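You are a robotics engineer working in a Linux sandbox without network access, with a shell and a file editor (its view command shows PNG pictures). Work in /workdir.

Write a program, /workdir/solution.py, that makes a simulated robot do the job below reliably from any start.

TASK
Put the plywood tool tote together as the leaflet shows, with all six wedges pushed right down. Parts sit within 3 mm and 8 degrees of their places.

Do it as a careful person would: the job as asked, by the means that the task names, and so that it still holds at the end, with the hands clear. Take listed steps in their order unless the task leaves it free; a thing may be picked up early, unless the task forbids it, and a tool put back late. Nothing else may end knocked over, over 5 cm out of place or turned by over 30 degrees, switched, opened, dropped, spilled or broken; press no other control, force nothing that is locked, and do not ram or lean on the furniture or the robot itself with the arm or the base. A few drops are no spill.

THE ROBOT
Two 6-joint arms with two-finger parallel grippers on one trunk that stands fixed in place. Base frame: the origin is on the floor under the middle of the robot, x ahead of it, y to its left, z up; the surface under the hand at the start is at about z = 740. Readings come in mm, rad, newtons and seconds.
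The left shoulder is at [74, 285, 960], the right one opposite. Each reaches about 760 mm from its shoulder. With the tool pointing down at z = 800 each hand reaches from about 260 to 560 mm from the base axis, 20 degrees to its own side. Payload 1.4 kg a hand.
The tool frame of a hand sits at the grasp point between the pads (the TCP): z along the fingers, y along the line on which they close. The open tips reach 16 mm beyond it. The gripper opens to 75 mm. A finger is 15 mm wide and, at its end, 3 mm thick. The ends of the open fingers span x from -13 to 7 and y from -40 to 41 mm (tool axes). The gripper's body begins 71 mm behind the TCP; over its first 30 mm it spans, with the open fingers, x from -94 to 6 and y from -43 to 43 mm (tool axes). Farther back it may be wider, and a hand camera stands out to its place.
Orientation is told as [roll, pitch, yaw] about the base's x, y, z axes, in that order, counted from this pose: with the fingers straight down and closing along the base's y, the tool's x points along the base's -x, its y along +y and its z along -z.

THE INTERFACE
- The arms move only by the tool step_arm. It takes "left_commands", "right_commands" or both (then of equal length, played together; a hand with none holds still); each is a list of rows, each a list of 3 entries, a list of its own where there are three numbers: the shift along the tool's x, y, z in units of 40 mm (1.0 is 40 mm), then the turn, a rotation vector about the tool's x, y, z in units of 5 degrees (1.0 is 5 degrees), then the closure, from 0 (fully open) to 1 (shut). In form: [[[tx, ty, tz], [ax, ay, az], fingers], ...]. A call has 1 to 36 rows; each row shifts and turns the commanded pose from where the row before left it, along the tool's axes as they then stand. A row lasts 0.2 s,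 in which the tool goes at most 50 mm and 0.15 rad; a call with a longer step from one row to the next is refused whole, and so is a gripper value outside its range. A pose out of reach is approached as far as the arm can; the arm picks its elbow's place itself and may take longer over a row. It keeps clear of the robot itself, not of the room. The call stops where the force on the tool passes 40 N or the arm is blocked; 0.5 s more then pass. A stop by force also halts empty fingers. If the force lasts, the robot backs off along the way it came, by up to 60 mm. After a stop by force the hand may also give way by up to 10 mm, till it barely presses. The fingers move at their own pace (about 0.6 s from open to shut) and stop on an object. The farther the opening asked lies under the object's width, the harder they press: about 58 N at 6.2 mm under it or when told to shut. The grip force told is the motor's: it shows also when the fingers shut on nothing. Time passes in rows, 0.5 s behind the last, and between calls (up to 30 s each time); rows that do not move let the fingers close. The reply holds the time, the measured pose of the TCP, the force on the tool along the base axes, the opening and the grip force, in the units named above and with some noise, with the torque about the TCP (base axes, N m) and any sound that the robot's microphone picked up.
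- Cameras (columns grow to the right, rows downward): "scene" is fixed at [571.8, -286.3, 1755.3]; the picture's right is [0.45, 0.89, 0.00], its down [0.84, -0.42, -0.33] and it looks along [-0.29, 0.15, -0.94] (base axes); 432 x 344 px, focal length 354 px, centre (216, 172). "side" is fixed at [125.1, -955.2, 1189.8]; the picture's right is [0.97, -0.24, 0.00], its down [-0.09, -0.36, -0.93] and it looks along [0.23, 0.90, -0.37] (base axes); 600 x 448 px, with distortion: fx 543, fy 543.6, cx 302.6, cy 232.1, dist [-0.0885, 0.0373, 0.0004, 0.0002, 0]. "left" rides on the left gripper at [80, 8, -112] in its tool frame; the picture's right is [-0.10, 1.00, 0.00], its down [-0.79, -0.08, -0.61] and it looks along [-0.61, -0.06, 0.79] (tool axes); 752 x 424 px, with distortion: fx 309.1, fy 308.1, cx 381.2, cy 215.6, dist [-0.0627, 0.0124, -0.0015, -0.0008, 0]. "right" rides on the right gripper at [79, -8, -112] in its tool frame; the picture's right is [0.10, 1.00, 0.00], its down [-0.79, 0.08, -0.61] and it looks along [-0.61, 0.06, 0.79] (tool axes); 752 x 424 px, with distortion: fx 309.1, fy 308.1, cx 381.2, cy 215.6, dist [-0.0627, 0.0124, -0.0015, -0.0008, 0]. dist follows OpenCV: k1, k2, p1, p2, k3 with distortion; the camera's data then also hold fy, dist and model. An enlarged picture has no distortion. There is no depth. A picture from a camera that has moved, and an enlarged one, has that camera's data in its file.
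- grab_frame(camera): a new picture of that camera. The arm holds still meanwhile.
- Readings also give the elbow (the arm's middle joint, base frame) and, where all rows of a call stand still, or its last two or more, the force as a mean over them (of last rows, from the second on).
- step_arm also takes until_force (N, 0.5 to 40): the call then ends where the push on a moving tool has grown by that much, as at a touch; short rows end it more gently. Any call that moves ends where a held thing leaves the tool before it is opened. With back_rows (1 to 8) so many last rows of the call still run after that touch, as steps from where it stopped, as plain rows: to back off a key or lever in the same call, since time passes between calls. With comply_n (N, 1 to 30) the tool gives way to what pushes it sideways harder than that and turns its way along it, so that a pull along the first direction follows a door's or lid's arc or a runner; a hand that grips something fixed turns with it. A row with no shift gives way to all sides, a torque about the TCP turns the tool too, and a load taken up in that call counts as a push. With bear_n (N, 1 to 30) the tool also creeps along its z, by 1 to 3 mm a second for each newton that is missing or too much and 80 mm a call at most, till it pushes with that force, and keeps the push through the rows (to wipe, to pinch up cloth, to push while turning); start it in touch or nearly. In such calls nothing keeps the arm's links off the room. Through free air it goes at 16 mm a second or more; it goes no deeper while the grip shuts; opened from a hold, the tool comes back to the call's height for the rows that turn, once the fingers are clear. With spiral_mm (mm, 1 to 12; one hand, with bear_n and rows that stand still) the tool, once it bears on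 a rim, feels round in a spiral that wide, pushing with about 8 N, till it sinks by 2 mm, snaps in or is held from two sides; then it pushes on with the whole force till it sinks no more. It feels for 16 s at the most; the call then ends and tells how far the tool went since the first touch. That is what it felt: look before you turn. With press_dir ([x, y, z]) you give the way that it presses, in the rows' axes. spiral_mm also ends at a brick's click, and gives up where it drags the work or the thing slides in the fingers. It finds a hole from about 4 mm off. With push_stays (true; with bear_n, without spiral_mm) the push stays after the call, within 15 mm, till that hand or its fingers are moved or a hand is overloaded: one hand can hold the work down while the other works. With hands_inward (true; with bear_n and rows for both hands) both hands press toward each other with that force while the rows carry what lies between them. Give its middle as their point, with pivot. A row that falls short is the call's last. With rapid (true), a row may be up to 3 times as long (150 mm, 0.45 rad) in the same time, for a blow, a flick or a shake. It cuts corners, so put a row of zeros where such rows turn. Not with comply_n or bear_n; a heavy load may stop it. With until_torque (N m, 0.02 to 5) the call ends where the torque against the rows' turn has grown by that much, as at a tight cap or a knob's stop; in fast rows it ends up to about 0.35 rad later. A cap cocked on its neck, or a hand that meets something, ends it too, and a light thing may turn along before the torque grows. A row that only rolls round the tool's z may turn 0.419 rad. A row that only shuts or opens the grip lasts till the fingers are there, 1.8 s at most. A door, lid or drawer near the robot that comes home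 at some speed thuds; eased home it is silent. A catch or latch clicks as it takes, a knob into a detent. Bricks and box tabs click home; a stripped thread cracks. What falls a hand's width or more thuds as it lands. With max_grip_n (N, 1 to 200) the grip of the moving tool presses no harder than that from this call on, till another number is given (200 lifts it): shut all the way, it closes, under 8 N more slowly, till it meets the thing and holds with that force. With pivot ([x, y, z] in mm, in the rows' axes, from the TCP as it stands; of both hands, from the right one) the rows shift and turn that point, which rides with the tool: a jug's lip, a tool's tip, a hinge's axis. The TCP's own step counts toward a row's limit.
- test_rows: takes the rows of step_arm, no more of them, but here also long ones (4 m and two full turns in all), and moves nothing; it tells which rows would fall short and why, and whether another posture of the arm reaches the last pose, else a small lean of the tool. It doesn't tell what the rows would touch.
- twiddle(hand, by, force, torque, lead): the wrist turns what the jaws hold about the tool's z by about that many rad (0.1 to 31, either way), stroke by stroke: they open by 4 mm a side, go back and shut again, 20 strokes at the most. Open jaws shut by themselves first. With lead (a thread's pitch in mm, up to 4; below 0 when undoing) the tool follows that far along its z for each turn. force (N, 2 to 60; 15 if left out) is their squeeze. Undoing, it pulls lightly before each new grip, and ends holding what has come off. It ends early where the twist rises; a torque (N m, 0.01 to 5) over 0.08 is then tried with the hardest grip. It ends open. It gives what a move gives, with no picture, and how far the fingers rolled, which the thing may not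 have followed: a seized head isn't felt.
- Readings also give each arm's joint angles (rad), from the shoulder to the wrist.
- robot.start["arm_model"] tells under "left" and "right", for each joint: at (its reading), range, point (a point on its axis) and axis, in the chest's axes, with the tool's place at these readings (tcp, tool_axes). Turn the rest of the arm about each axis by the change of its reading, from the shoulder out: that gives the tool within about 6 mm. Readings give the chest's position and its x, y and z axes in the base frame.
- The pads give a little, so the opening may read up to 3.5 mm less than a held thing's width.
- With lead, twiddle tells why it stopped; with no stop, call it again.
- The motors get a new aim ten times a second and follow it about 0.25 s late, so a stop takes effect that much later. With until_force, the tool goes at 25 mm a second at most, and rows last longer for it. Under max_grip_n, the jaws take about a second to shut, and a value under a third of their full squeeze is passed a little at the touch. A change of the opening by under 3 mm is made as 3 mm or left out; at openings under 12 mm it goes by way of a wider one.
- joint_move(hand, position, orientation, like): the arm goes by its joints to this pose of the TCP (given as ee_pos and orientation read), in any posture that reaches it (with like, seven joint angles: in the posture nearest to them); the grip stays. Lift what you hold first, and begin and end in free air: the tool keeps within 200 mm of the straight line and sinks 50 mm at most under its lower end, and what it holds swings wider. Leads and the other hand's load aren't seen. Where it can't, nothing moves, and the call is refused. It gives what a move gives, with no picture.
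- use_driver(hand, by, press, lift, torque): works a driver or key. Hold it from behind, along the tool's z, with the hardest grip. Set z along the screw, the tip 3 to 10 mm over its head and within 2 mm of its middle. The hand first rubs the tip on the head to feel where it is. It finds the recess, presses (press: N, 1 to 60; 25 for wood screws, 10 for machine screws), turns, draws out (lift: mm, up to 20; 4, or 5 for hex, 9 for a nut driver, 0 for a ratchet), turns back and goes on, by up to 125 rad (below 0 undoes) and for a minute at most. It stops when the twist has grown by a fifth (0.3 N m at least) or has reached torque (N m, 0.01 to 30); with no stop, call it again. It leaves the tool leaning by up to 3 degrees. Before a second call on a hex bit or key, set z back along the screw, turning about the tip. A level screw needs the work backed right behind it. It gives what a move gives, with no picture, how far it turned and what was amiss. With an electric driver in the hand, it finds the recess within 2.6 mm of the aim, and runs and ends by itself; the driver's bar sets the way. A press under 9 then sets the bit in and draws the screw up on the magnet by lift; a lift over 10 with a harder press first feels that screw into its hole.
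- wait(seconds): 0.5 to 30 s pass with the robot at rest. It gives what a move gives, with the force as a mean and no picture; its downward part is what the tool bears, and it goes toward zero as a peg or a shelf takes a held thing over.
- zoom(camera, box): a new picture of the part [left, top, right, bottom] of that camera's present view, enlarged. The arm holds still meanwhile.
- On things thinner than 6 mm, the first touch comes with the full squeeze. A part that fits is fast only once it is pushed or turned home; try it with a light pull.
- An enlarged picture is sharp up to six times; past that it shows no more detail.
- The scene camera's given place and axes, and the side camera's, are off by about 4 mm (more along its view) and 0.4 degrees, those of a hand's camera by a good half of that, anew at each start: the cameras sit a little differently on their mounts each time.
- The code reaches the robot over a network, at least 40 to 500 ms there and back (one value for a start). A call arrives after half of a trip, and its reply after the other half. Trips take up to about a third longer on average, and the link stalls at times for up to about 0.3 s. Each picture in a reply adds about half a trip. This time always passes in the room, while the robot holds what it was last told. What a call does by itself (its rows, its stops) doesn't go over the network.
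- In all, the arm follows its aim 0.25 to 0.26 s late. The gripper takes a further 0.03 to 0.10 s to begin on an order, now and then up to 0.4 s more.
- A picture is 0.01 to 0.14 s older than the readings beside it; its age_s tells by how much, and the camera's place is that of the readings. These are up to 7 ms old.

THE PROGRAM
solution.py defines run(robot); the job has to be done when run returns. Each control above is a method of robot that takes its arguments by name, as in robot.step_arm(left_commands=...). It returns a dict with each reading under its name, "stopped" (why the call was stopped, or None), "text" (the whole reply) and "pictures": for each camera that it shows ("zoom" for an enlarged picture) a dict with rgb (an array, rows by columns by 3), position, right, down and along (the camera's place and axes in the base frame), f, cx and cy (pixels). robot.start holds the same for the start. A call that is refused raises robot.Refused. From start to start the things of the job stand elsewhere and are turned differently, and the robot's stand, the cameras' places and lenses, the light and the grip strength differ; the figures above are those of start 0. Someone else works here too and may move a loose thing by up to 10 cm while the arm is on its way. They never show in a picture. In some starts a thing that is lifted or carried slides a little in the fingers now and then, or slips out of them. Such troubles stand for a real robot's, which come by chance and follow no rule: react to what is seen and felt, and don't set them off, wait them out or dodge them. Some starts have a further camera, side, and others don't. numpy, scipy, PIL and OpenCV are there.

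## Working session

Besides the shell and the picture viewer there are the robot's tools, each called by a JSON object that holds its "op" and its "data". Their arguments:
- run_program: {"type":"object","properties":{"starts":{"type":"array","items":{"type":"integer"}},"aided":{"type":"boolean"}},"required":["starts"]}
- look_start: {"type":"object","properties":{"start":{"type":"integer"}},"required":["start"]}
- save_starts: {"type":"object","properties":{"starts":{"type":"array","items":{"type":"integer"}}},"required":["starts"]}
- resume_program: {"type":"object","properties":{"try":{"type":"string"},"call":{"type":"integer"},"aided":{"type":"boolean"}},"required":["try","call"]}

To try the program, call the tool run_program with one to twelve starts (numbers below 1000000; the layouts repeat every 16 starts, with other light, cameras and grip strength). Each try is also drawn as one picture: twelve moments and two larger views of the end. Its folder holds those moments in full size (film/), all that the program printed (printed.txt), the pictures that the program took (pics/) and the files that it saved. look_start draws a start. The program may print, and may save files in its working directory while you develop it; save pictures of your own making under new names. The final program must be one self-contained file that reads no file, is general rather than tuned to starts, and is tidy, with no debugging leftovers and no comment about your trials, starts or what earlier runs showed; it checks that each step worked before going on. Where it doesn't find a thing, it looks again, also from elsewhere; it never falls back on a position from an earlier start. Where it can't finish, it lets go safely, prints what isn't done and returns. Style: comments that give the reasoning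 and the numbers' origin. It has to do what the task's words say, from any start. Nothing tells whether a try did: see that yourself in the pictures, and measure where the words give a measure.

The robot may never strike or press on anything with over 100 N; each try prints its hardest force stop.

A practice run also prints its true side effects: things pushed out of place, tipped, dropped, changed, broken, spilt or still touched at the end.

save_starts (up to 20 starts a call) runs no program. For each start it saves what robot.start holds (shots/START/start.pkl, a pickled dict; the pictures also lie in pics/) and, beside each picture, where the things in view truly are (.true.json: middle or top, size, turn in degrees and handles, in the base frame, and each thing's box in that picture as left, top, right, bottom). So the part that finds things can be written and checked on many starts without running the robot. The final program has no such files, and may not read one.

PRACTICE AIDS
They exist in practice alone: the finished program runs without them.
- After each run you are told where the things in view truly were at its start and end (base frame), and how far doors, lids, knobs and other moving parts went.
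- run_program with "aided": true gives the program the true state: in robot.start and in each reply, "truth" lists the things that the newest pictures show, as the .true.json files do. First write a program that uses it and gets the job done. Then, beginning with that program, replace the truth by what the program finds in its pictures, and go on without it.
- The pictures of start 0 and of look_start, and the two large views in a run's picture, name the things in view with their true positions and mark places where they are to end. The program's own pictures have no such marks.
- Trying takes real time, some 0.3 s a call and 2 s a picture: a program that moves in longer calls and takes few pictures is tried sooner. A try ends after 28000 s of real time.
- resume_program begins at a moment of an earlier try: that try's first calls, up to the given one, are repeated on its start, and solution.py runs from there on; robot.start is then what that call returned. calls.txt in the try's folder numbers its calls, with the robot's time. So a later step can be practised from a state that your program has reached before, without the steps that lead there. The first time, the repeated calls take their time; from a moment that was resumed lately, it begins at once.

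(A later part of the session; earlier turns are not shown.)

```bash
cd /workdir; cat src/c_fit.py src/d_kin.py
```

```text
# ---------------------------------------------------------------------------
# Fitting the models' edges to pictures
# ---------------------------------------------------------------------------

class Picture:
    """A picture and the body of the camera that took it; without rgb, one that is only thought of."""

    def __init__(self, data, camera):
        self.camera, self.rgb = camera, data.get("rgb")
        self.f = np.array([data["f"], data.get("fy") or data["f"]], float)
        # The given centre counts from the picture's corner, arrays from the first pixel's middle.
        self.centre = np.array([data["cx"], data["cy"]], float) - 0.5
        self.dist = np.array(data["dist"], float) if data.get("dist") is not None else np.zeros(5)
        self.size = np.array(data["size"] if self.rgb is None else self.rgb.shape[1::-1])
        if self.rgb is not None:
            # Logarithms make an edge in shadow as strong as one in the light. Shadows
            # hardly change the two colour ratios, so these count for more.
            r, g, b = cv2.split(np.log(cv2.GaussianBlur(self.rgb.astype(np.float32), (0, 0), 0.7) + 25))
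            self.tones = cv2.merge([(r + g + b) / 3, 1.2 * (r - b), 1.2 * (r - g)])

    def project(self, points):
        """Pixels and depths of points of the base frame."""
        local = apply(inv(self.camera.T), points)
        depth = local[..., 2]
        xy = np.clip(local[..., :2] / np.maximum(depth, 1.0)[..., None], -2, 2)
        x, y = xy[..., 0], xy[..., 1]
        k1, k2, p1, p2, k3 = self.dist
        r2 = x * x + y * y
        radial = 1 + r2 * (k1 + r2 * (k2 + r2 * k3))
        bent = np.stack([x * radial + 2 * p1 * x * y + p2 * (r2 + 2 * x * x),
                         y * radial + p1 * (r2 + 2 * y * y) + 2 * p2 * x * y], -1)
        return bent * self.f + self.centre, depth

    def within(self, pixels, depth, border=2):
        return (depth > 25) & (pixels > border).all(-1) & (pixels < self.size - 1 - border).all(-1)

    def rays(self, pixels):
        """Directions, in the base frame, of pixels (n, 2)."""
        K = np.array([[self.f[0], 0, self.centre[0]], [0, self.f[1], self.centre[1]], [0, 0, 1]])
        xy = cv2.undistortPoints(np.asarray(pixels, float).reshape(-1, 1, 2), K, self.dist)[:, 0]
        return np.c_[xy, np.ones(len(xy))] @ self.camera.T[:3, :3].T

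    def sample(self, image, pixels):
        pixels = pixels.astype(np.float32)
        return cv2.remap(image, pixels[..., 0], pixels[..., 1], cv2.INTER_LINEAR, borderMode=cv2.BORDER_REPLICATE)


def lens_of(data):
    return {**{key: data.get(key) for key in ("f", "fy", "cx", "cy", "dist")}, "size": data["rgb"].shape[1::-1]}


def unhidden(eye, points, bodies):
    """Which points none of the bodies hides from the eye."""
    seen = np.ones(len(points), bool)
    rays = points - eye
    lengths = norm(rays, axis=1)
    for body in bodies:
        T = body.T
        middle = apply(T, body.shape.middle) - eye
        nearest = rays * (np.clip(rays @ middle / lengths ** 2, 0, 1))[:, None]
        near = seen & (norm(nearest - middle, axis=1) < body.shape.radius + body.margin + 1)
        if near.any():
            back = inv(T)
            seen[near] = ~body.shape.hides(apply(back, eye), apply(back, points[near]), body.margin)
    return seen


def loose(shift, degrees, axes=None, pivot=(0, 0, 0)):
    """How far a pose may be off (one sigma), as columns of twists. The numbers
    hold along and about the given axes; the turns go round pivot, which is
    told from the body's origin in base axes."""
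    axes = np.eye(3) if axes is None else axes[:3, :3]
    shift, turn = np.broadcast_to(shift, 3), np.broadcast_to(degrees, 3) * DEG
    columns = [np.r_[axes[:, i] * shift[i], 0, 0, 0] for i in range(3) if shift[i]]
    columns += [turn[i] * np.r_[cross(np.asarray(pivot, float), axes[:, i]), axes[:, i]] for i in range(3) if turn[i]]
    return np.array(columns).T


def on_table(shift, degrees):
    return loose((shift, shift, 0), (0, 0, degrees))


class Fit:
    """Moves the free bodies (a dict of body: twists from loose()) till the edges
    of the shown bodies lie on edges in the pictures. Ply layers and shadows give
    false edges, so each model point keeps several candidates, and many poses
    are tried before the best few are polished."""

    PEAKS = 6           # candidate edges kept for a model point
    CLUTTER = 0.25      # strength that explains a point no better than chance
    WEIGHT = 0.25       # neighbouring points share their errors, so each counts a quarter

    def __init__(self, pictures, shown, hiding, free, tries=3):
        self.pictures, self.shown, self.hiding = pictures, shown, hiding
        self.free = sorted(free, key=lambda b: sum(b.rides_on(other) for other in free))
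        self.basis = [free[b] for b in self.free]
        self.before = [(b.local, b.T[:3, :3]) for b in self.free]
        ends = np.cumsum([0] + [b.shape[1] for b in self.basis])
        self.spans = [slice(a, b) for a, b in zip(ends, ends[1:])]
        self.size = ends[-1]
        self.random = np.random.default_rng(0)
        if tries:
            self._solve(tries)

    def undo(self):
        for body, (local, _) in zip(self.free, self.before):
            body.local = local

    def _place(self, z):
        self.undo()
        for body, basis, span in zip(self.free, self.basis, self.spans):
            body.T = twisted(body.T, basis @ z[span])

    def _points(self, picture):
        """Visible edge points: pixels, normals, lengths, errors (px, half of one being noise), derivatives, owners, places."""
        camera = picture.camera.T
        eye = camera[:3, 3]
        rows, owners = [], []
        for k, body in enumerate(self.shown):
            T, e = body.T, body.shape.edge
            to_eye = apply(inv(T), eye) - e[:, :3]
            n1, n2 = e[:, 6:9], e[:, 9:12]
            f1, f2 = (to_eye * n1).sum(1, keepdims=True), (to_eye * n2).sum(1, keepdims=True)
            # A rounded edge shows where the line of sight grazes it.
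            grazing = np.abs(f2) * n1 + np.abs(f1) * n2
            inset = e[:, 13:] * (grazing / norm(grazing, axis=1, keepdims=True) - n1 - n2)
            facing = np.maximum(f1, f2)[:, 0] > 0.03 * norm(to_eye, axis=1)
            # Real edges are some 0.2 mm vague; where a rounded one parts two faces in view, the light decides its place.
            vague = 0.2 + 0.4 * e[:, 13:] * (np.minimum(f1, f2) > 0)
            row = [apply(T, e[:, :3] + inset), e[:, 3:6] @ T[:3, :3].T * e[:, 12:13], apply(T, e[:, :3]), vague]
            rows.append(np.hstack(row)[facing])
            owners.append(np.full(facing.sum(), k))
        rows, owners = np.vstack(rows), np.concatenate(owners)
        pixels, depth = picture.project(rows[:, :3])
        span = picture.project(rows[:, :3] + rows[:, 3:6] / 2)[0] - picture.project(rows[:, :3] - rows[:, 3:6] / 2)[0]
        keep = picture.within(pixels, depth) & (norm(span, axis=1) > 1.0)
        keep[keep] = unhidden(eye, rows[keep, 6:9], self.hiding)
        points, owners, pixels, depth, span = rows[keep, :3], owners[keep], pixels[keep], depth[keep], span[keep]
        normal = span[:, ::-1] * (-1, 1) / norm(span, axis=1)[:, None]
        slope = np.stack([((picture.project(points + 0.1 * a)[0] - pixels) * normal).sum(1) * 10 for a in (X, Y, Z)], 1)
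        J = np.zeros((len(points), self.size))
        for body, basis, columns in zip(self.free, self.basis, self.spans):
            sign = np.array([b.rides_on(body) for b in self.shown], float)[owners] - picture.camera.rides_on(body)
            J[:, columns] = sign[:, None] * np.hstack([slope, cross(points - body.T[:3, 3], slope)]) @ basis
        return pixels, normal, span, np.hypot(0.5, rows[keep, 9] * picture.f[0] / depth), J, owners, points

    def _peaks(self, picture, pixels, normal, span, reach):
        """The strongest edges across each model point: offsets in pixels and strengths from 0 to 1."""
        most = int(min(max(reach.max(), self.PEAKS), 120)) + 2
        offsets = np.arange(-most - 1, most + 2)
        line = pixels[:, None] + offsets[None, :, None] * normal[:, None]
        profile = sum(picture.sample(picture.tones, line + t * span[:, None]) for t in (-0.32, -0.16, 0, 0.16, 0.32)) / 5
        step = norm(profile[:, 2:] - profile[:, :-2], axis=2)
        left, here, right = step[:, :-2], step[:, 1:-1], step[:, 2:]
        offsets = offsets[2:-2]
        peak = (here > left) & (here >= right) & (np.abs(offsets) <= reach[:, None])
        strength = np.where(peak, here ** 2 / (here ** 2 + 0.07 ** 2), 0)
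        best = np.argsort(-strength * (1 - 0.3 * np.abs(offsets) / reach[:, None]), axis=1)[:, :self.PEAKS]
        place = offsets + 0.5 * (right - left) / np.maximum(2 * here - left - right, 1e-6)
        return np.take_along_axis(place, best, 1), np.take_along_axis(strength, best, 1)

    def _measure(self, z, spread):
        """Looks for edges round the pose z, as far as a covariance of z says they may be."""
        self._place(z)
        found = []
        for picture in self.pictures:
            pixels, normal, span, fine, J, owners, points = self._points(picture)
            if len(pixels):
                doubt = np.sqrt(((J @ spread) * J).sum(1))
                place, strength = self._peaks(picture, pixels, normal, span, 3 * doubt + 4 * fine + 1)
                found.append((place + (J @ z)[:, None], strength, J, fine, doubt, owners, points))
        if not found:
            return False
        self.place, self.strength, self.J, self.fine, self.doubt, self.owners, self.points = map(np.concatenate, zip(*found))
        return True

    def _match(self, zs, width, rows=slice(None)):
        miss = (self.place[rows][None] - (zs @ self.J[rows].T)[..., None]).astype(np.float32)
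        like = self.strength[rows].astype(np.float32) * np.exp(-0.5 * (miss / width[rows, None].astype(np.float32)) ** 2)
        return miss, like

    def _score(self, zs, width, rows=slice(None), stride=1):
        like = self._match(zs, width, rows)[1].max(2)
        return self.WEIGHT * stride * np.log1p(like / self.CLUTTER).sum(1) - 0.5 * (zs ** 2).sum(1)

    def _descend(self, zs, width, steps):
        for _ in range(steps):
            miss, like = self._match(zs, width)
            total = like.sum(2) + self.CLUTTER
            weight = self.WEIGHT * (1 - self.CLUTTER / total) / width ** 2
            pull = self.WEIGHT * (like * miss).sum(2) / total / width ** 2
            H = (self.J.T * weight[:, None]) @ self.J + np.eye(self.size)
            zs = zs + np.linalg.solve(H, (pull @ self.J - zs)[..., None])[..., 0]
        return zs, H

    def _search(self, z, spread, count, keep):
        """The best distinct poses near z, from count random ones."""
        zs = z + self.random.standard_normal((count, self.size)) @ np.linalg.cholesky(spread).T * 1.2
        zs[0] = z
        stride = max(1, len(self.J) // 250)
        scores = self._score(zs, np.hypot(self.fine, 0.35 * self.doubt), slice(None, None, stride), stride)
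        scores[0] = np.inf
        zs = zs[np.argsort(-scores)]
        for share, survivors in ((0.35, 24), (0.17, 16), (0.08, 10), (0.03, 8)):
            width = np.hypot(self.fine, share * self.doubt)
            zs = self._descend(zs[:survivors], width, 3)[0]
            zs = zs[np.argsort(-self._score(zs, width))]
            moved = zs @ self.J.T / width
            zs = zs[[k for k in range(len(zs)) if all(np.abs(moved[k] - m).mean() > 0.3 for m in moved[:k])]]
        return zs[:keep]

    def _solve(self, tries):
        self.z, self.spread = np.zeros(self.size), np.eye(self.size)
        self.score, self.support, self.hits = 0.0, np.zeros(0), np.zeros(0, int)
        if not self._measure(self.z, self.spread):
            return
        first = np.linalg.inv((self.J.T / np.hypot(2 * self.fine, 0.2 * self.doubt) ** 2) @ self.J * 8 / len(self.J)
                              + np.eye(self.size))
        results = []
        for z in self._search(self.z, self.spread, 400, tries):
            if self._measure(z, first):
                z = self._search(z, first, 60, 1)[0]
                if self._measure(z, 1e-6 * first):
                    zs, H = self._descend(z[None], self.fine, 4)
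                    like = self._match(zs, 1.5 * self.fine)[1][0].max(1)
                    results.append((self._score(zs, self.fine)[0], zs[0], np.linalg.inv(H[0]), like, self.owners))
        if results:
            self.score, self.z, self.spread, self.support, self.hits = max(results, key=lambda r: r[0])
        self._place(self.z)

    def foreseen(self):
        """The covariance that the pictures would give if half of the edges in view were found."""
        H = np.eye(self.size)
        for picture in self.pictures:
            fine, J = self._points(picture)[3:5]
            H += 0.5 * self.WEIGHT * (J.T / fine ** 2) @ J
        return np.linalg.inv(H)

    def doubt_between(self, body, other, points, spread):
        """Covariances (n, 3, 3) of the body's place against the other's, at each of the points."""
        J = np.zeros((len(points), self.size, 3))
        for free, basis, columns in zip(self.free, self.basis, self.spans):
            moves = basis[:3].T + cross(basis[3:].T[None], (points - free.T[:3, 3])[:, None])
            J[:, columns] = (body.rides_on(free) - other.rides_on(free)) * moves
        return J.transpose(0, 2, 1) @ spread @ J

    def seen(self, *bodies):
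        """How many of the bodies' edge points are in view, and the share of them that lie on an edge."""
        theirs = self.support[np.isin(self.hits, [k for k, body in enumerate(self.shown) if body in bodies])]
        return len(theirs), float((theirs > 0.25).mean()) if len(theirs) else 0.0

    def agrees(self, bodies, least, share):
        count, found = self.seen(*bodies)
        return count >= least and found >= share


# ---------------------------------------------------------------------------
# Kinematics. Lengths and ranges are those of robot.start["arm_model"]. The six
# angles are: swing about the upright, shoulder, elbow and wrist pitch, wrist
# yaw, and roll; with the last two the same way round for both arms.
# ---------------------------------------------------------------------------

SHOULDER_OUT, UPPER_ARM, WRIST_LINK = 20.0, 264.0, 74.0
FOREARM, FOREARM_BEND = np.hypot(245, 60), np.arctan2(60, 245)
WRIST_TO_TCP = np.array([44.0, 0.0, 166.3])     # tool axes
LOWEST = np.array([-148, -88, 2, -88, -88, -118]) * DEG
HIGHEST = np.array([148, 118, 175, 88, 88, 118]) * DEG


def forward(q, foot):
    """Tool poses, joint points and joint axes for angles q (..., 6); foot lies on the first axis."""
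    swing, shoulder, elbow, pitch, yaw, roll = np.moveaxis(np.asarray(q, float), -1, 0)[..., None]
    out = np.cos(swing) * X + np.sin(swing) * Y
    side = np.cos(swing) * Y - np.sin(swing) * X
    forearm = shoulder + elbow - FOREARM_BEND
    tilt = shoulder + elbow + pitch - np.pi / 2
    link, under = np.cos(tilt) * out - np.sin(tilt) * Z, -np.sin(tilt) * out - np.cos(tilt) * Z
    z, across = np.cos(yaw) * link + np.sin(yaw) * side, np.cos(yaw) * side - np.sin(yaw) * link
    x, y = np.cos(roll) * under + np.sin(roll) * across, np.cos(roll) * across - np.sin(roll) * under
    p1 = foot + SHOULDER_OUT * out
    p2 = p1 + UPPER_ARM * (np.sin(shoulder) * out + np.cos(shoulder) * Z)
    p3 = p2 + FOREARM * (np.sin(forearm) * out + np.cos(forearm) * Z)
    wrist = p3 + WRIST_LINK * link
    T = np.zeros(x.shape[:-1] + (4, 4))
    T[..., :3, :3] = np.stack([x, y, z], -1)
    T[..., :3, 3] = wrist + T[..., :3, :3] @ WRIST_TO_TCP
    T[..., 3, 3] = 1
    points = np.stack([foot + 0 * out, p1, p2, p3, wrist, wrist], -2)
    return T, points, np.stack([Z + 0 * out, side, side, side, -under, z], -2)


def inverse(T, foot):
    """The angles, elbow up, for tool poses (..., 4, 4); NaN where the arm is too short."""
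    x, y, z = (T[..., :3, i] for i in range(3))
    wrist = T[..., :3, 3] - T[..., :3, :3] @ WRIST_TO_TCP - foot
    swing = np.arctan2(wrist[..., 1], wrist[..., 0])
    out = np.cos(swing)[..., None] * X + np.sin(swing)[..., None] * Y
    side = cross(Z, out)
    yaw = np.arcsin(np.clip((z * side).sum(-1), -1, 1))
    roll = np.arctan2((x * side).sum(-1), (y * side).sum(-1))
    tilt = np.pi / 2 - np.arctan2((z * out).sum(-1), -z[..., 2])
    a = (wrist * out).sum(-1) - SHOULDER_OUT - WRIST_LINK * np.cos(tilt)
    b = wrist[..., 2] + WRIST_LINK * np.sin(tilt)
    fold = (a * a + b * b - UPPER_ARM ** 2 - FOREARM ** 2) / (2 * UPPER_ARM * FOREARM)
    fold = np.arccos(np.where(np.abs(fold) < 1, fold, np.nan))
    shoulder = np.arctan2(a, b) - np.arctan2(FOREARM * np.sin(fold), UPPER_ARM + FOREARM * np.cos(fold))
    elbow = fold + FOREARM_BEND
    return np.stack([swing, shoulder, elbow, tilt - shoulder - elbow + np.pi / 2, yaw, roll], -1)


def jacobian(q, foot):
    T, points, axes = forward(q, foot)
    return np.hstack([cross(axes, T[:3, 3] - points), axes]).T


def spare(q):
    """The least angle left to any joint's stop, or to a stretched elbow."""
    left = np.minimum(q - LOWEST, HIGHEST - q).min(-1)
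    return np.nan_to_num(np.minimum(left, (q[..., 2] - FOREARM_BEND) / 2 - 5 * DEG), nan=-1.0)
```

```bash
cd /workdir; cat src/e_arm.py src/f_find.py
```

```text
# ---------------------------------------------------------------------------
# The robot's own shape, in tool axes, measured in pictures of it
# ---------------------------------------------------------------------------

FINGERTIP = 16.0        # beyond the TCP
# Sections of a finger: z, x of the flat side, x of the web's edge, inner and outer y.
FINGER_CUTS = np.array([(16, 5.1, -6.6, 0, 3.1), (-11, 5.5, -30.9, 1, 7.9), (-50, 6.4, -62.6, 3, 23.2)])


def finger_shape(sign):
    rings = [box(web, flat, sign * inner, sign * outer, z, z) for z, flat, web, inner, outer in FINGER_CUTS]
    base = box(-96, 7, sign * 3, sign * 24, -66, -50)
    shape = Shape([np.vstack(rings[:2]), np.vstack(rings[1:]), base], 3)
    # Only the long edges near the tip are sharp enough to be fitted.
    e = shape.edge
    shape.edge = e[(np.abs(e[:, 5]) > 0.3) & (e[:, 2] > np.where(e[:, 0] > 0, -50, -30))]
    return shape


def finger_points():
    """Points on both faces of the finger on the +y side, 8 mm apart at most so that no ply slips between."""
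    back = np.array([-16, -9, -2, 4, 11, 20, 30, 41, 48, 53, 63])
    webs = np.array([-7, -13, -19, -25, -32, -40, -50, -63, -78, -96, -96])
    points = []
    for z, web in zip(-back, webs):
        flat, inner, outer = (np.interp(-z, -FINGER_CUTS[:, 0], FINGER_CUTS[:, i]) for i in (1, 3, 4))
        points += [(x, y, z) for x in np.linspace(web, flat, int((flat - web) / 8) + 2) for y in (inner, outer)]
    return np.array(points)


FINGERS = [finger_shape(1), finger_shape(-1)]
FINGER_POINTS = finger_points()
PALM = Shape([box(-96, 8, -45, 45, -88, -63), box(-73, -15, -27, 27, -195, -88)])
STALK = Shape([box(-15, 72, -10, 10, -126, -116), box(71, 102, -19, 19, -137, -105)])
# Rails, motor, stalk and camera as balls: x, y, z, radius.
PALM_BALLS = np.array([(x, y, -76, 13) for x in np.linspace(-85, -4, 6) for y in np.linspace(-33, 33, 5)] +
                      [(-44, 0, z, 31) for z in (-105, -130, -155, -180)] + [(-84, 0, -95, 16)] +
                      [(x, 0, -121, 11) for x in (-5, 15, 35, 55)] + [(87, y, -121, 18) for y in (-8, 8)])


def hand_balls(opening, count):
    """Centres (count, m, 3) and radii (m) of a hand's balls in tool axes; the fingers' are points."""
    finger = FINGER_POINTS + np.broadcast_to(opening, count)[:, None, None] * Y / 2
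    centres = np.concatenate([finger, finger * (1, -1, 1), np.tile(PALM_BALLS[:, :3], (count, 1, 1))], 1)
    return centres, np.r_[np.zeros(2 * len(FINGER_POINTS)), PALM_BALLS[:, 3]]


# Upper arm, forearm and wrist, each with x along it from its first joint and y along that joint's axis.
LINKS = [Shape([box(-45, 305, -42, 42, -38, 38)]), Shape([box(0, 285, -38, 38, -35, 50)]),
         Shape([box(0, 107, -34, 34, -30, 97)])]
# The beam that carries the arms, with their two mounts and the post of the head.
TRUNK = Shape([box(-80, 165, -432, 432, -165, -110), box(-80, -10, -35, 35, -110, 600),
               box(20, 100, 260, 340, -110, -30), box(20, 100, -340, -260, -110, -30)])


# ---------------------------------------------------------------------------
# An arm: where its hand truly is, and how it is moved
# ---------------------------------------------------------------------------

STIFFNESS = np.array([80, 80, 80, 10, 10, 10.0])        # N m/rad, from pressing on the table
# Shaking the aim by a little more than each joint's friction lag keeps the joints
# from sticking. The signs make neighbouring joints cancel at the TCP.
SHAKE = np.array([0.55, 1.5, -1.0, 1.2, -1.2, 1.1]) * DEG
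LEAD = np.array([0.1, 0.2, 0.3, 0.1, 0.1, 0.1]) * DEG       # what a shaken joint still trails by as it goes
SHIFT_TURN = np.r_[1, 1, 1, DEG, DEG, DEG]
# The error between read and true pose: usual value and spread of each group of six
# numbers, from fitting the hand cameras' poses in many postures.
ERRORS = np.array([
    (np.r_[0, 0, 0, 0, -0.8, 0] * SHIFT_TURN, np.r_[5, 4, 2.5, 0.3, 0.4, 0.4] * SHIFT_TURN),    # the arm's foot
    (np.zeros(6), np.r_[0.5, 0.6, 0.8, 1.3, 2, 2.7] * DEG),                                     # joint zeros
    (np.r_[0.15, 0.04, 0.03, 0.4, 0.6, 0.35] * DEG, np.r_[0.1, 0.02, 0.02, 0.15, 0.25, 0.2] * DEG),     # give per N m
    (np.r_[0.14, 0, 0, 0.06, 0.04, 0.04] * DEG, np.r_[0.06, 0.01, 0.01, 0.03, 0.04, 0.04] * DEG),       # play
    (np.zeros(6), np.r_[0.7, 0.7, 1, 0.25, 0.25, 0.25] * SHIFT_TURN),                           # the hand on the wrist
    (np.zeros(6), np.r_[0.6, 0.6, 0.6, 0.13, 0.13, 0.13] * SHIFT_TURN)])                        # the rest, near here
HERE = slice(30, 36)


def holding_torques(q):
    """What the motors need to carry the arm (N m); the masses are estimates."""
    T, points, axes = forward(q, np.zeros(3))
    places = np.stack([points[..., 1:3, :].mean(-2), points[..., 2:4, :].mean(-2), points[..., 4, :],
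                       T[..., :3, :] @ (-44, 0, -105, 1)], -2)
    masses = np.array([1.2, 1.0, 0.5, 0.9]) * (np.array([1, 2, 3, 5]) >= np.arange(6)[:, None])
    moments = masses @ places - masses.sum(1)[:, None] * points
    return 9.81e-3 * (cross(moments, Z) * axes).sum(-1)


def link_frames(q, foot):
    """Frames of the three LINKS: (..., 3, 4, 4)."""
    _, points, axes = forward(q, foot)
    x = points[..., 2:5, :] - points[..., 1:4, :]
    x /= norm(x, axis=-1, keepdims=True)
    y = axes[..., 1:4, :]
    T = np.zeros(x.shape[:-1] + (4, 4))
    T[..., :3, :] = np.stack([x, y, cross(x, y), points[..., 1:4, :]], -1)
    T[..., 3, 3] = 1
    return T


def camera_pose(data):
    u, _, v = np.linalg.svd(np.array([data["right"], data["down"], data["along"]]).T)
    return pose(data["position"], u @ v)


def eased(count):
    """count steps from 0 to 1 that begin and end at half pace."""
    pace = np.ones(count)
    pace[[0, -1]] = 0.5
    return np.cumsum(pace) / pace.sum()


class Arm:
    def __init__(self, robot, side):
        start = robot.start
        self.robot, self.side, self.other = robot, side, None
        self.sign = 1 if side == "left" else -1
        self.foot = np.array(start["chest position"]) + np.array(start["arm_model"][side]["point"][0]) * (1, 1, 0)
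        self.error, self.doubt = ERRORS[:, 0].flatten(), np.diag(ERRORS[:, 1].flatten() ** 2)
        self.hand = Body(side + " hand", PALM, margin=2)
        self.camera = Body(side, None, inv(self.read_pose(start)) @ camera_pose(start["pictures"][side]), self.hand)
        self.fingers = [Body("finger", shape, parent=self.hand, margin=1) for shape in FINGERS]
        self.stalk = Body("stalk", STALK, parent=self.hand, margin=3)
        self.links = [Body("link", shape, margin=8) for shape in LINKS]
        self.bodies = [self.hand, self.stalk] + self.fingers + self.links
        self.q = self.aim = inverse(self.read_pose(start), self.foot)
        self.bias = np.zeros(6)     # what the aim has to lie beyond the angles wanted
        self.push = np.zeros(6)     # and what it lies farther still, to press on something
        self.opening, self.held, self.grasp = 75.0, None, None
        self.lie = None             # the held part's pose in the hand when that was last surely known
        self.goal, self.tries = None, 0     # the seat that the held part is meant for, and how often that was tried
        self.way_out = None         # in a tight place, the pose to which the hand can go straight back
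        self.busy = False           # holding something down, or about to set a part in
        self.note(start)

    def read_pose(self, reply):
        R = Rotation.from_euler("xyz", reply[self.side + "_orientation"]).as_matrix()
        return pose(reply[self.side + "_ee_pos"], R @ TOOL_DOWN)

    def note(self, reply):
        """Takes in new readings. What pictures told about the error just here fades with the way gone."""
        q = inverse(self.read_pose(reply), self.foot)
        gone = np.abs(q - self.q).max()
        if gone > 0.15 * DEG:
            kept = 0.85 * np.exp(-gone / (25 * DEG))
            self.error[HERE] *= kept
            self.doubt[HERE] *= kept
            self.doubt[:, HERE] *= kept
            self.doubt[HERE, HERE] += (1 - kept ** 2) * np.diag(ERRORS[5, 1] ** 2)
        self.q, self.gap = q, reply[self.side + "_finger_gap"]
        for finger, sign in zip(self.fingers, (1, -1)):
            finger.local = pose(Y * sign * self.gap / 2)
        self.show(q, self.aim - q)

    def show(self, q, strain=0):
        """Puts the arm's bodies where they are at these readings."""
        self.hand.T = self.true_pose(q, strain)
        for link, T in zip(self.links, link_frames(q + self.error[6:12], self.foot)):
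            link.T = T

    def _model(self, q, strain):
        base, zeros, give, play, wrist, here = self.error.reshape(6, 6)
        torque = STIFFNESS * strain + holding_torques(q)
        slack = np.tanh(torque / (STIFFNESS * 0.25 * DEG))      # play is taken up within a quarter degree of strain
        q = q + zeros - give * torque - play * slack
        T = twisted(np.eye(4), base, self.foot) @ forward(q, self.foot)[0] @ pose(wrist[:3], rot(wrist[3:]))
        T[..., :3, :3] = rot(here[3:]) @ T[..., :3, :3]
        T[..., :3, 3] += here[:3]
        return T, q, torque, slack

    def true_pose(self, q, strain=0):
        return self._model(q, strain)[0]

    def _slopes(self):
        """How the hand's twist depends on the error's numbers."""
        T, q, torque, slack = self._model(self.q, self.aim - self.q)
        J = jacobian(q, self.foot)
        return np.hstack([loose(1, 1 / DEG, None, self.foot - T[:3, 3]), J, -J * torque, -J * slack,
                          loose(1, 1 / DEG, T), np.eye(6)])

    def looseness(self):
        H = self._slopes()
        return np.linalg.cholesky(H @ self.doubt @ H.T)

    def learn(self, basis, z, spread):
        """A Kalman step: a fit has found the hand at basis @ z from where it was thought to be."""
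        gain = self.doubt @ self._slopes().T @ np.linalg.inv(basis).T
        self.error = self.error + gain @ z
        self.doubt = self.doubt - gain @ (np.eye(6) - spread) @ gain.T
        self.show(self.q, self.aim - self.q)

    def reach(self, T, rounds=1):
        """The readings at which the hand truly is at the poses T; NaN where it is too far."""
        wanted = inverse(T, self.foot)
        q = wanted - self.error[6:12]
        for _ in range(rounds):
            q = q + wanted - inverse(self.true_pose(q, self.bias), self.foot)
        return q

    def angles(self, T):
        q = self.reach(T, 3)
        if not spare(q) > -3 * DEG:
            raise Trouble(f"the {self.side} hand can't reach {T[:3, 3].round()}")
        return q

    def run(self, path):
        """Plays aims, one a row. Returns why it was stopped, or None."""
        poses = [forward(self.aim, self.foot)[0]]
        for a, b in zip([self.aim] + list(path), path):
            step = difference(forward(b, self.foot)[0], poses[-1])
            count = int(max(norm(step[:3]) / 45, norm(step[3:]) / 0.135)) + 1     # a tenth under a row's limits
            poses += list(forward(a + np.outer(np.arange(1, count + 1) / count, b - a), self.foot)[0])
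        steps = [inv(a) @ b for a, b in zip(poses, poses[1:])]
        rows = [[(s[:3, 3] / 40).tolist(), (rotvec(s) / (5 * DEG)).tolist(), 1 - self.opening / 75] for s in steps]
        for first in range(0, len(rows), 36):
            reply = self.robot.step_arm(**{self.side + "_commands": rows[first:first + 36]})
            self.aim = inverse(poses[min(first + 36, len(rows))], self.foot)
            self.note(reply)
            self.other.note(reply)
            if reply["stopped"]:
                self.reset_aim(self.read_pose(reply))
                return reply["stopped"]
        return None

    def reset_aim(self, T):
        """After a stop the aim is unknown; a move by the joints to where the hand is sets it anew."""
        self.aim = inverse(T, self.foot)
        try:
            orientation = Rotation.from_matrix(T[:3, :3] @ TOOL_DOWN).as_euler("xyz")
            self.note(self.robot.joint_move(hand=self.side, position=T[:3, 3].tolist(), orientation=orientation.tolist()))
        except self.robot.Refused:
            pass

    def follow(self, corners, room):
        """Moves by the joints through the corners. The arm trails by over a row and so cuts
        them; that is why it goes more slowly where room(angles) is scarce."""
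        corners = np.array([self.q] + list(corners))
        fine = np.vstack([corners[:1]] + [np.linspace(a, b, 9)[1:] for a, b in zip(corners, corners[1:])])
        poses = forward(fine, self.foot)[0]
        steps = np.array([difference(b, a) for a, b in zip(poses, poses[1:])])
        rows = np.maximum(norm(steps[:, :3], axis=1) / 40, norm(steps[:, 3:], axis=1) / 0.125)
        rows = np.r_[0, np.cumsum(rows / np.clip(room((fine[1:] + fine[:-1]) / 2) / 30, 0.3, 1))]
        self.bias = self.bias * np.exp(-rows[-1] / 15)
        at = eased(int(rows[-1]) + 2) * rows[-1]
        return self.run(np.stack([np.interp(at, rows, column) for column in fine.T], 1) + self.bias)

    def line(self, T, pace=20.0, shake=0.0, calm=0, force=np.zeros(3), point=None):
        """Moves straight to the true pose T at pace mm a row, shaking the aim by a share of SHAKE;
        calm more rows let the shaking die down there. It then presses at the point with force (N)."""
        start = self.hand.T
        way = difference(T, start)
        count = int(max(norm(way[:3]), 300 * norm(way[3:])) / pace) + 1
        path = [self.angles(twisted(start, way * share)) for share in eased(count)]
        path = np.array(path + path[-1:] * (calm + bool(shake)))
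        wrench = np.r_[force, cross(FINGERTIP * T[:3, 2] if point is None else point - T[:3, 3], force)]
        J = jacobian(path[-1], self.foot)
        push = J.T @ wrench / 1000 / STIFFNESS
        # The soft wrist needs an aim far beyond the touch; at 120 mm or 20 degrees the robot calls it blocked.
        push /= max(1, norm(J[:3] @ push) / 85, norm(J[3:] @ push) / (14 * DEG))
        swings = np.r_[np.full(count, shake), np.linspace(shake, 0.2 * shake, calm), [0] * bool(shake)]
        swings *= (-1) ** np.arange(len(path))
        rising = np.minimum(np.arange(1, len(path) + 1) / min(max(count, 4), len(path)), 1)
        pushes, self.push = self.push + np.outer(rising, push - self.push), push
        lead = np.outer(np.arange(len(path)) < count, LEAD * np.tanh((path[-1] - self.q) / (0.4 * DEG)))
        return self.run(path + self.bias + np.outer(swings, SHAKE) + lead + pushes)

    def settle(self, T, miss, tries=3):
        """Comes to rest at T, again and again till miss() is under 1."""
        for _ in range(tries):
            stopped = self.line(T, 10, 1.0, 6)
            if stopped:
                return stopped
            if miss() < 1:
                break
            if norm(self.hand.T[:3, 3] - T[:3, 3]) > 12:        # twice what friction and load explain
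                return "the hand has met something"
            # What is left is part load and part chance, so only a share of it goes into the bias.
            self.bias = np.clip(self.bias + 0.7 * (self.angles(T) - self.q), -1.5 * DEG, 1.5 * DEG)
        return None

    def relax(self):
        """Takes the strain out, so that nothing springs when the fingers open."""
        self.push = np.zeros(6)
        return self.run([(self.aim + self.q) / 2, self.q + self.bias])

    def set_opening(self, opening):
        self.opening = opening
        return self.run([self.aim])

    def has_hold(self):
        return self.gap > self.grasp["width"] - 6       # the pads give by up to 3.5 mm, and the bar may roll

    def balls(self, q, opening, load=True):
        """The arm at angles q (n, 6) as balls: centres (n, m, 3) and radii (m)."""
        T, q = self._model(np.atleast_2d(q), 0)[:2]
        local, radii = hand_balls(opening, len(q))
        if load and self.held:
            outline = apply(self.held.local, self.held.shape.outline)
            local = np.concatenate([local, np.tile(outline, (len(q), 1, 1))], 1)
            radii = np.r_[radii, np.zeros(len(outline))]
        _, joints, axes = forward(q, self.foot + self.error[:3])
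        along = np.linspace(0.2, 1, 5)[:, None]
        links = [joints[:, None, 1] + (0.5 + along / 2) * (joints[:, None, 2] - joints[:, None, 1]),
                 joints[:, None, 2] + along * (joints[:, None, 3] - joints[:, None, 2]),
                 joints[:, None, 4] + 62 * axes[:, None, 4]]
        return np.concatenate([carried(T, local)] + links, 1), np.r_[radii, np.full(11, 45.0)]


# ---------------------------------------------------------------------------
# Finding things whose place is not known
# ---------------------------------------------------------------------------

GRID = 3.0          # mm between the places tried
TURNS = 12          # directions into which edges are sorted


def edge_maps(picture, xs, ys, z):
    """How much each grid point of the level plane z looks like an edge, for each direction of its normal."""
    points = np.stack(list(np.meshgrid(xs, ys, indexing="ij")) + [np.full((len(xs), len(ys)), z)], -1)
    pixels, depth = picture.project(points)
    shown = picture.within(pixels, depth, 3)
    cell = GRID * picture.f[0] / np.median(depth[shown]) if shown.any() else 1.0
    flat = picture.sample(cv2.GaussianBlur(picture.tones, (0, 0), max(0.3 * cell, 0.1)), pixels)
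    gx, gy = np.gradient(flat, axis=(0, 1))
    xx, xy, yy = (gx * gx).sum(2), (gx * gy).sum(2), (gy * gy).sum(2)
    maps = []
    for angle in np.arange(TURNS) * np.pi / TURNS:
        c, s = np.cos(angle), np.sin(angle)
        across = c * c * xx + 2 * c * s * xy + s * s * yy
        like = (across / (across + 0.04 ** 2) * (across / (xx + yy + 1e-9)) ** 4 * shown).astype(np.float32)
        like = cv2.dilate(like, np.ones((3, 3), np.uint8))
        # An edge counts for less where there are many, as on the leaflet.
        maps.append(np.round(100 * (like - cv2.blur(like, (13, 13)))).astype(np.int16))
    return maps


def likely_places(picture, members, area, turns, keep=4):
    """The best poses on the table, within area (x0, x1, y0, y1) and between two turns, for shapes at poses relative to one another."""
    bodies = [Body("", shape, T) for shape, T in members]
    rows = []
    for body in bodies:
        T, e = body.T, body.shape.edge
        e = np.hstack([apply(T, e[:, :3])] + [e[:, k:k + 3] @ T[:3, :3].T for k in (3, 6, 9)])
        rows.append(e[(np.abs(e[:, 5]) < 0.01) & (np.maximum(e[:, 8], e[:, 11]) > 0.4)])
    rows = np.vstack(rows)
    rows = rows[unhidden(3000 * Z, rows[:, :3], bodies)]
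    levels, counts = np.unique(rows[:, 2].round(), return_counts=True)
    levels = levels[counts >= 0.04 * len(rows)]
    rows = rows[np.isin(rows[:, 2].round(), levels)]
    rows = rows[np.random.default_rng(0).permutation(len(rows))[:110]]
    rim = int(norm(rows[:, :2], axis=1).max() / GRID) + 2
    xs, ys = (np.arange(a - rim * GRID, b + rim * GRID, GRID) for a, b in (area[:2], area[2:]))
    maps = {z: edge_maps(picture, xs, ys, TABLE + z) for z in levels}
    nx, ny = len(xs) - 2 * rim, len(ys) - 2 * rim
    best, best_yaw = np.full((nx, ny), -10 ** 4, np.int16), np.zeros((nx, ny))
    for yaw in np.arange(*turns, 2 * GRID / (rim * GRID)):
        R = rot(Z * yaw)
        cells = np.round(rows[:, :3] @ R[:2].T / GRID).astype(int) + rim
        bins = np.round((np.arctan2(rows[:, 4], rows[:, 3]) + yaw + np.pi / 2) / np.pi * TURNS).astype(int) % TURNS
        total = np.zeros((nx, ny), np.int16)
        for (i, j), k, z in zip(cells, bins, rows[:, 2].round()):
            total += maps[z][k][i:i + nx, j:j + ny]
        best_yaw[total > best] = yaw
        best = np.maximum(best, total)
    places = []
    for _ in range(keep):
        i, j = np.unravel_index(best.argmax(), best.shape)
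        places.append(flat_pose(xs[i + rim], ys[j + rim], TABLE, best_yaw[i, j]))
        best[max(i - 3, 0):i + 4, max(j - 3, 0):j + 4] = -10 ** 4
    return places


def redness(picture):
    """From -1 to 1: how far each pixel has the wedges' reddish brown rather than the table's tan."""
    r, g, b = cv2.split(np.log(cv2.GaussianBlur(picture.rgb.astype(np.float32), (0, 0), 1.0) + 6))
    # Light and shade move a colour along one line of these two ratios; the wedges lie 0.12 to 0.22 off it.
    off = (r - g) - 0.5 * (g - b)
    return np.clip((off - picture.camera.tan - 0.08) / 0.04, -1, 1)


def usual_tan(picture):
    r, g, b = cv2.split(np.log(cv2.GaussianBlur(picture.rgb.astype(np.float32), (0, 0), 1.0) + 6))
    return np.median(((r - g) - 0.5 * (g - b))[(r - g > 0.15) & (g - b > 0.15)])


def silhouette(picture, T, scale=1.0):
    """A wedge at T as a small mask, with the pixel of its upper left corner."""
    hulls = [picture.project(apply(T, solid))[0] * scale for solid in WEDGE.solids]
    corner = np.vstack(hulls).min(0).astype(int)
    mask = np.zeros(np.minimum(np.vstack(hulls).max(0).astype(int) - corner + 2, 2000)[::-1], np.uint8)
    for hull in hulls:
        cv2.fillConvexPoly(mask, cv2.convexHull(((hull - corner) * 16).astype(np.int32)), 1, shift=4)
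    return mask, corner


def covered(picture, poses):
    """Which pixels wedges at these poses cover."""
    mask = np.zeros(picture.size[::-1], np.uint8)
    for T in poses:
        for solid in WEDGE.solids:
            pixels, depth = picture.project(apply(T, solid))
            if depth.min() > 25:
                cv2.fillConvexPoly(mask, cv2.convexHull((pixels * 16).astype(np.int32)), 1, shift=4)
    return mask


def on_ray(picture, pixel, z):
    eye, ray = picture.camera.T[:3, 3], picture.rays([pixel])[0]
    return eye + ray * (z - eye[2]) / min(ray[2], -1e-3)


# A loose wedge stands on its tip or lies on a wide or a narrow face: the turn, and the height of its frame.
WEDGE_LIES = [(np.eye(3), SHANK), (rot(Y * np.pi / 2), 6.0), (rot(X * np.pi / 2), 8.0)]


def wedge_guesses(picture, evidence, pixel, level):
    """For each way to lie on the level, the two poses near the pixel that cover most of the evidence."""
    scale = min(1.0, 1.5 * norm(on_ray(picture, pixel, level) - picture.camera.T[:3, 3]) / picture.f[0])
    reach = 70
    corner = (np.asarray(pixel) * scale).astype(int) - reach
    patch = cv2.warpAffine(cv2.GaussianBlur(evidence, (0, 0), 0.4 / scale),
                           np.array([[scale, 0, -corner[0]], [0, scale, -corner[1]]]), (2 * reach, 2 * reach))
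    guesses = []
    for k, (R, height) in list(enumerate(WEDGE_LIES))[int(level > TABLE):]:     # one that fell there won't stand
        rated = []
        for yaw in np.arange(0, 360 if k else 180, 10) * DEG:
            mask, at = silhouette(picture, pose(on_ray(picture, pixel, level + height), rot(Z * yaw) @ R), scale)
            if max(mask.shape) < 2 * reach:
                _, gain, _, place = cv2.minMaxLoc(cv2.matchTemplate(patch, mask.astype(np.float32), cv2.TM_CCORR))
                origin = on_ray(picture, pixel + (corner + place - at) / scale, level + height)
                rated.append((gain, yaw, pose(origin, rot(Z * yaw) @ R)))
        rated.sort(key=lambda r: -r[0])
        others = [r for r in rated if abs(np.sin((r[1] - rated[0][1]) / (2 if k else 1))) > 0.4]
        guesses += [r[2] for r in rated[:1] + others[:1]]
    return guesses


def leaflet_edge(picture, near, hiders):
    """The pose of the leaflet's lower edge: the line behind the point near where white paper begins."""
    rgb = cv2.blur(picture.rgb.astype(np.float32), (2, 2)) + 6
    paper = (np.log(rgb[..., 0] / rgb[..., 2]) < 0.3) * np.clip(rgb.min(2) / np.percentile(rgb.min(2), 97), 0, 1)
    along, back = np.meshgrid(np.arange(-520, 521, 8.0), np.arange(0, 330, 3.0))
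    best = (0, None)
    for yaw in np.arange(-24, 25, 1.5) * DEG:
        frame = flat_pose(near[0], near[1], TABLE, yaw)
        points = apply(frame, np.stack([back, along, 0 * back], -1))
        pixels, depth = picture.project(points)
        seen = picture.within(pixels, depth) & unhidden(picture.camera.T[:3, 3], points.reshape(-1, 3), hiders).reshape(back.shape)
        white = picture.sample(paper.astype(np.float32), pixels) * seen
        # Paper behind the line and none before it, over the leaflet's 420 mm.
        step = cv2.filter2D(white, -1, np.outer([-1] * 6 + [0] + [1, 1, 1, 0.5, 0.3, 0.2], np.ones(53)), borderType=cv2.BORDER_CONSTANT)
        i, j = np.unravel_index(step.argmax(), step.shape)
        best = max(best, (step[i, j] / 212, frame @ pose((back[i, j], along[i, j], 0))), key=lambda b: b[0])
    return best[1] if best[0] > 0.15 else None
```

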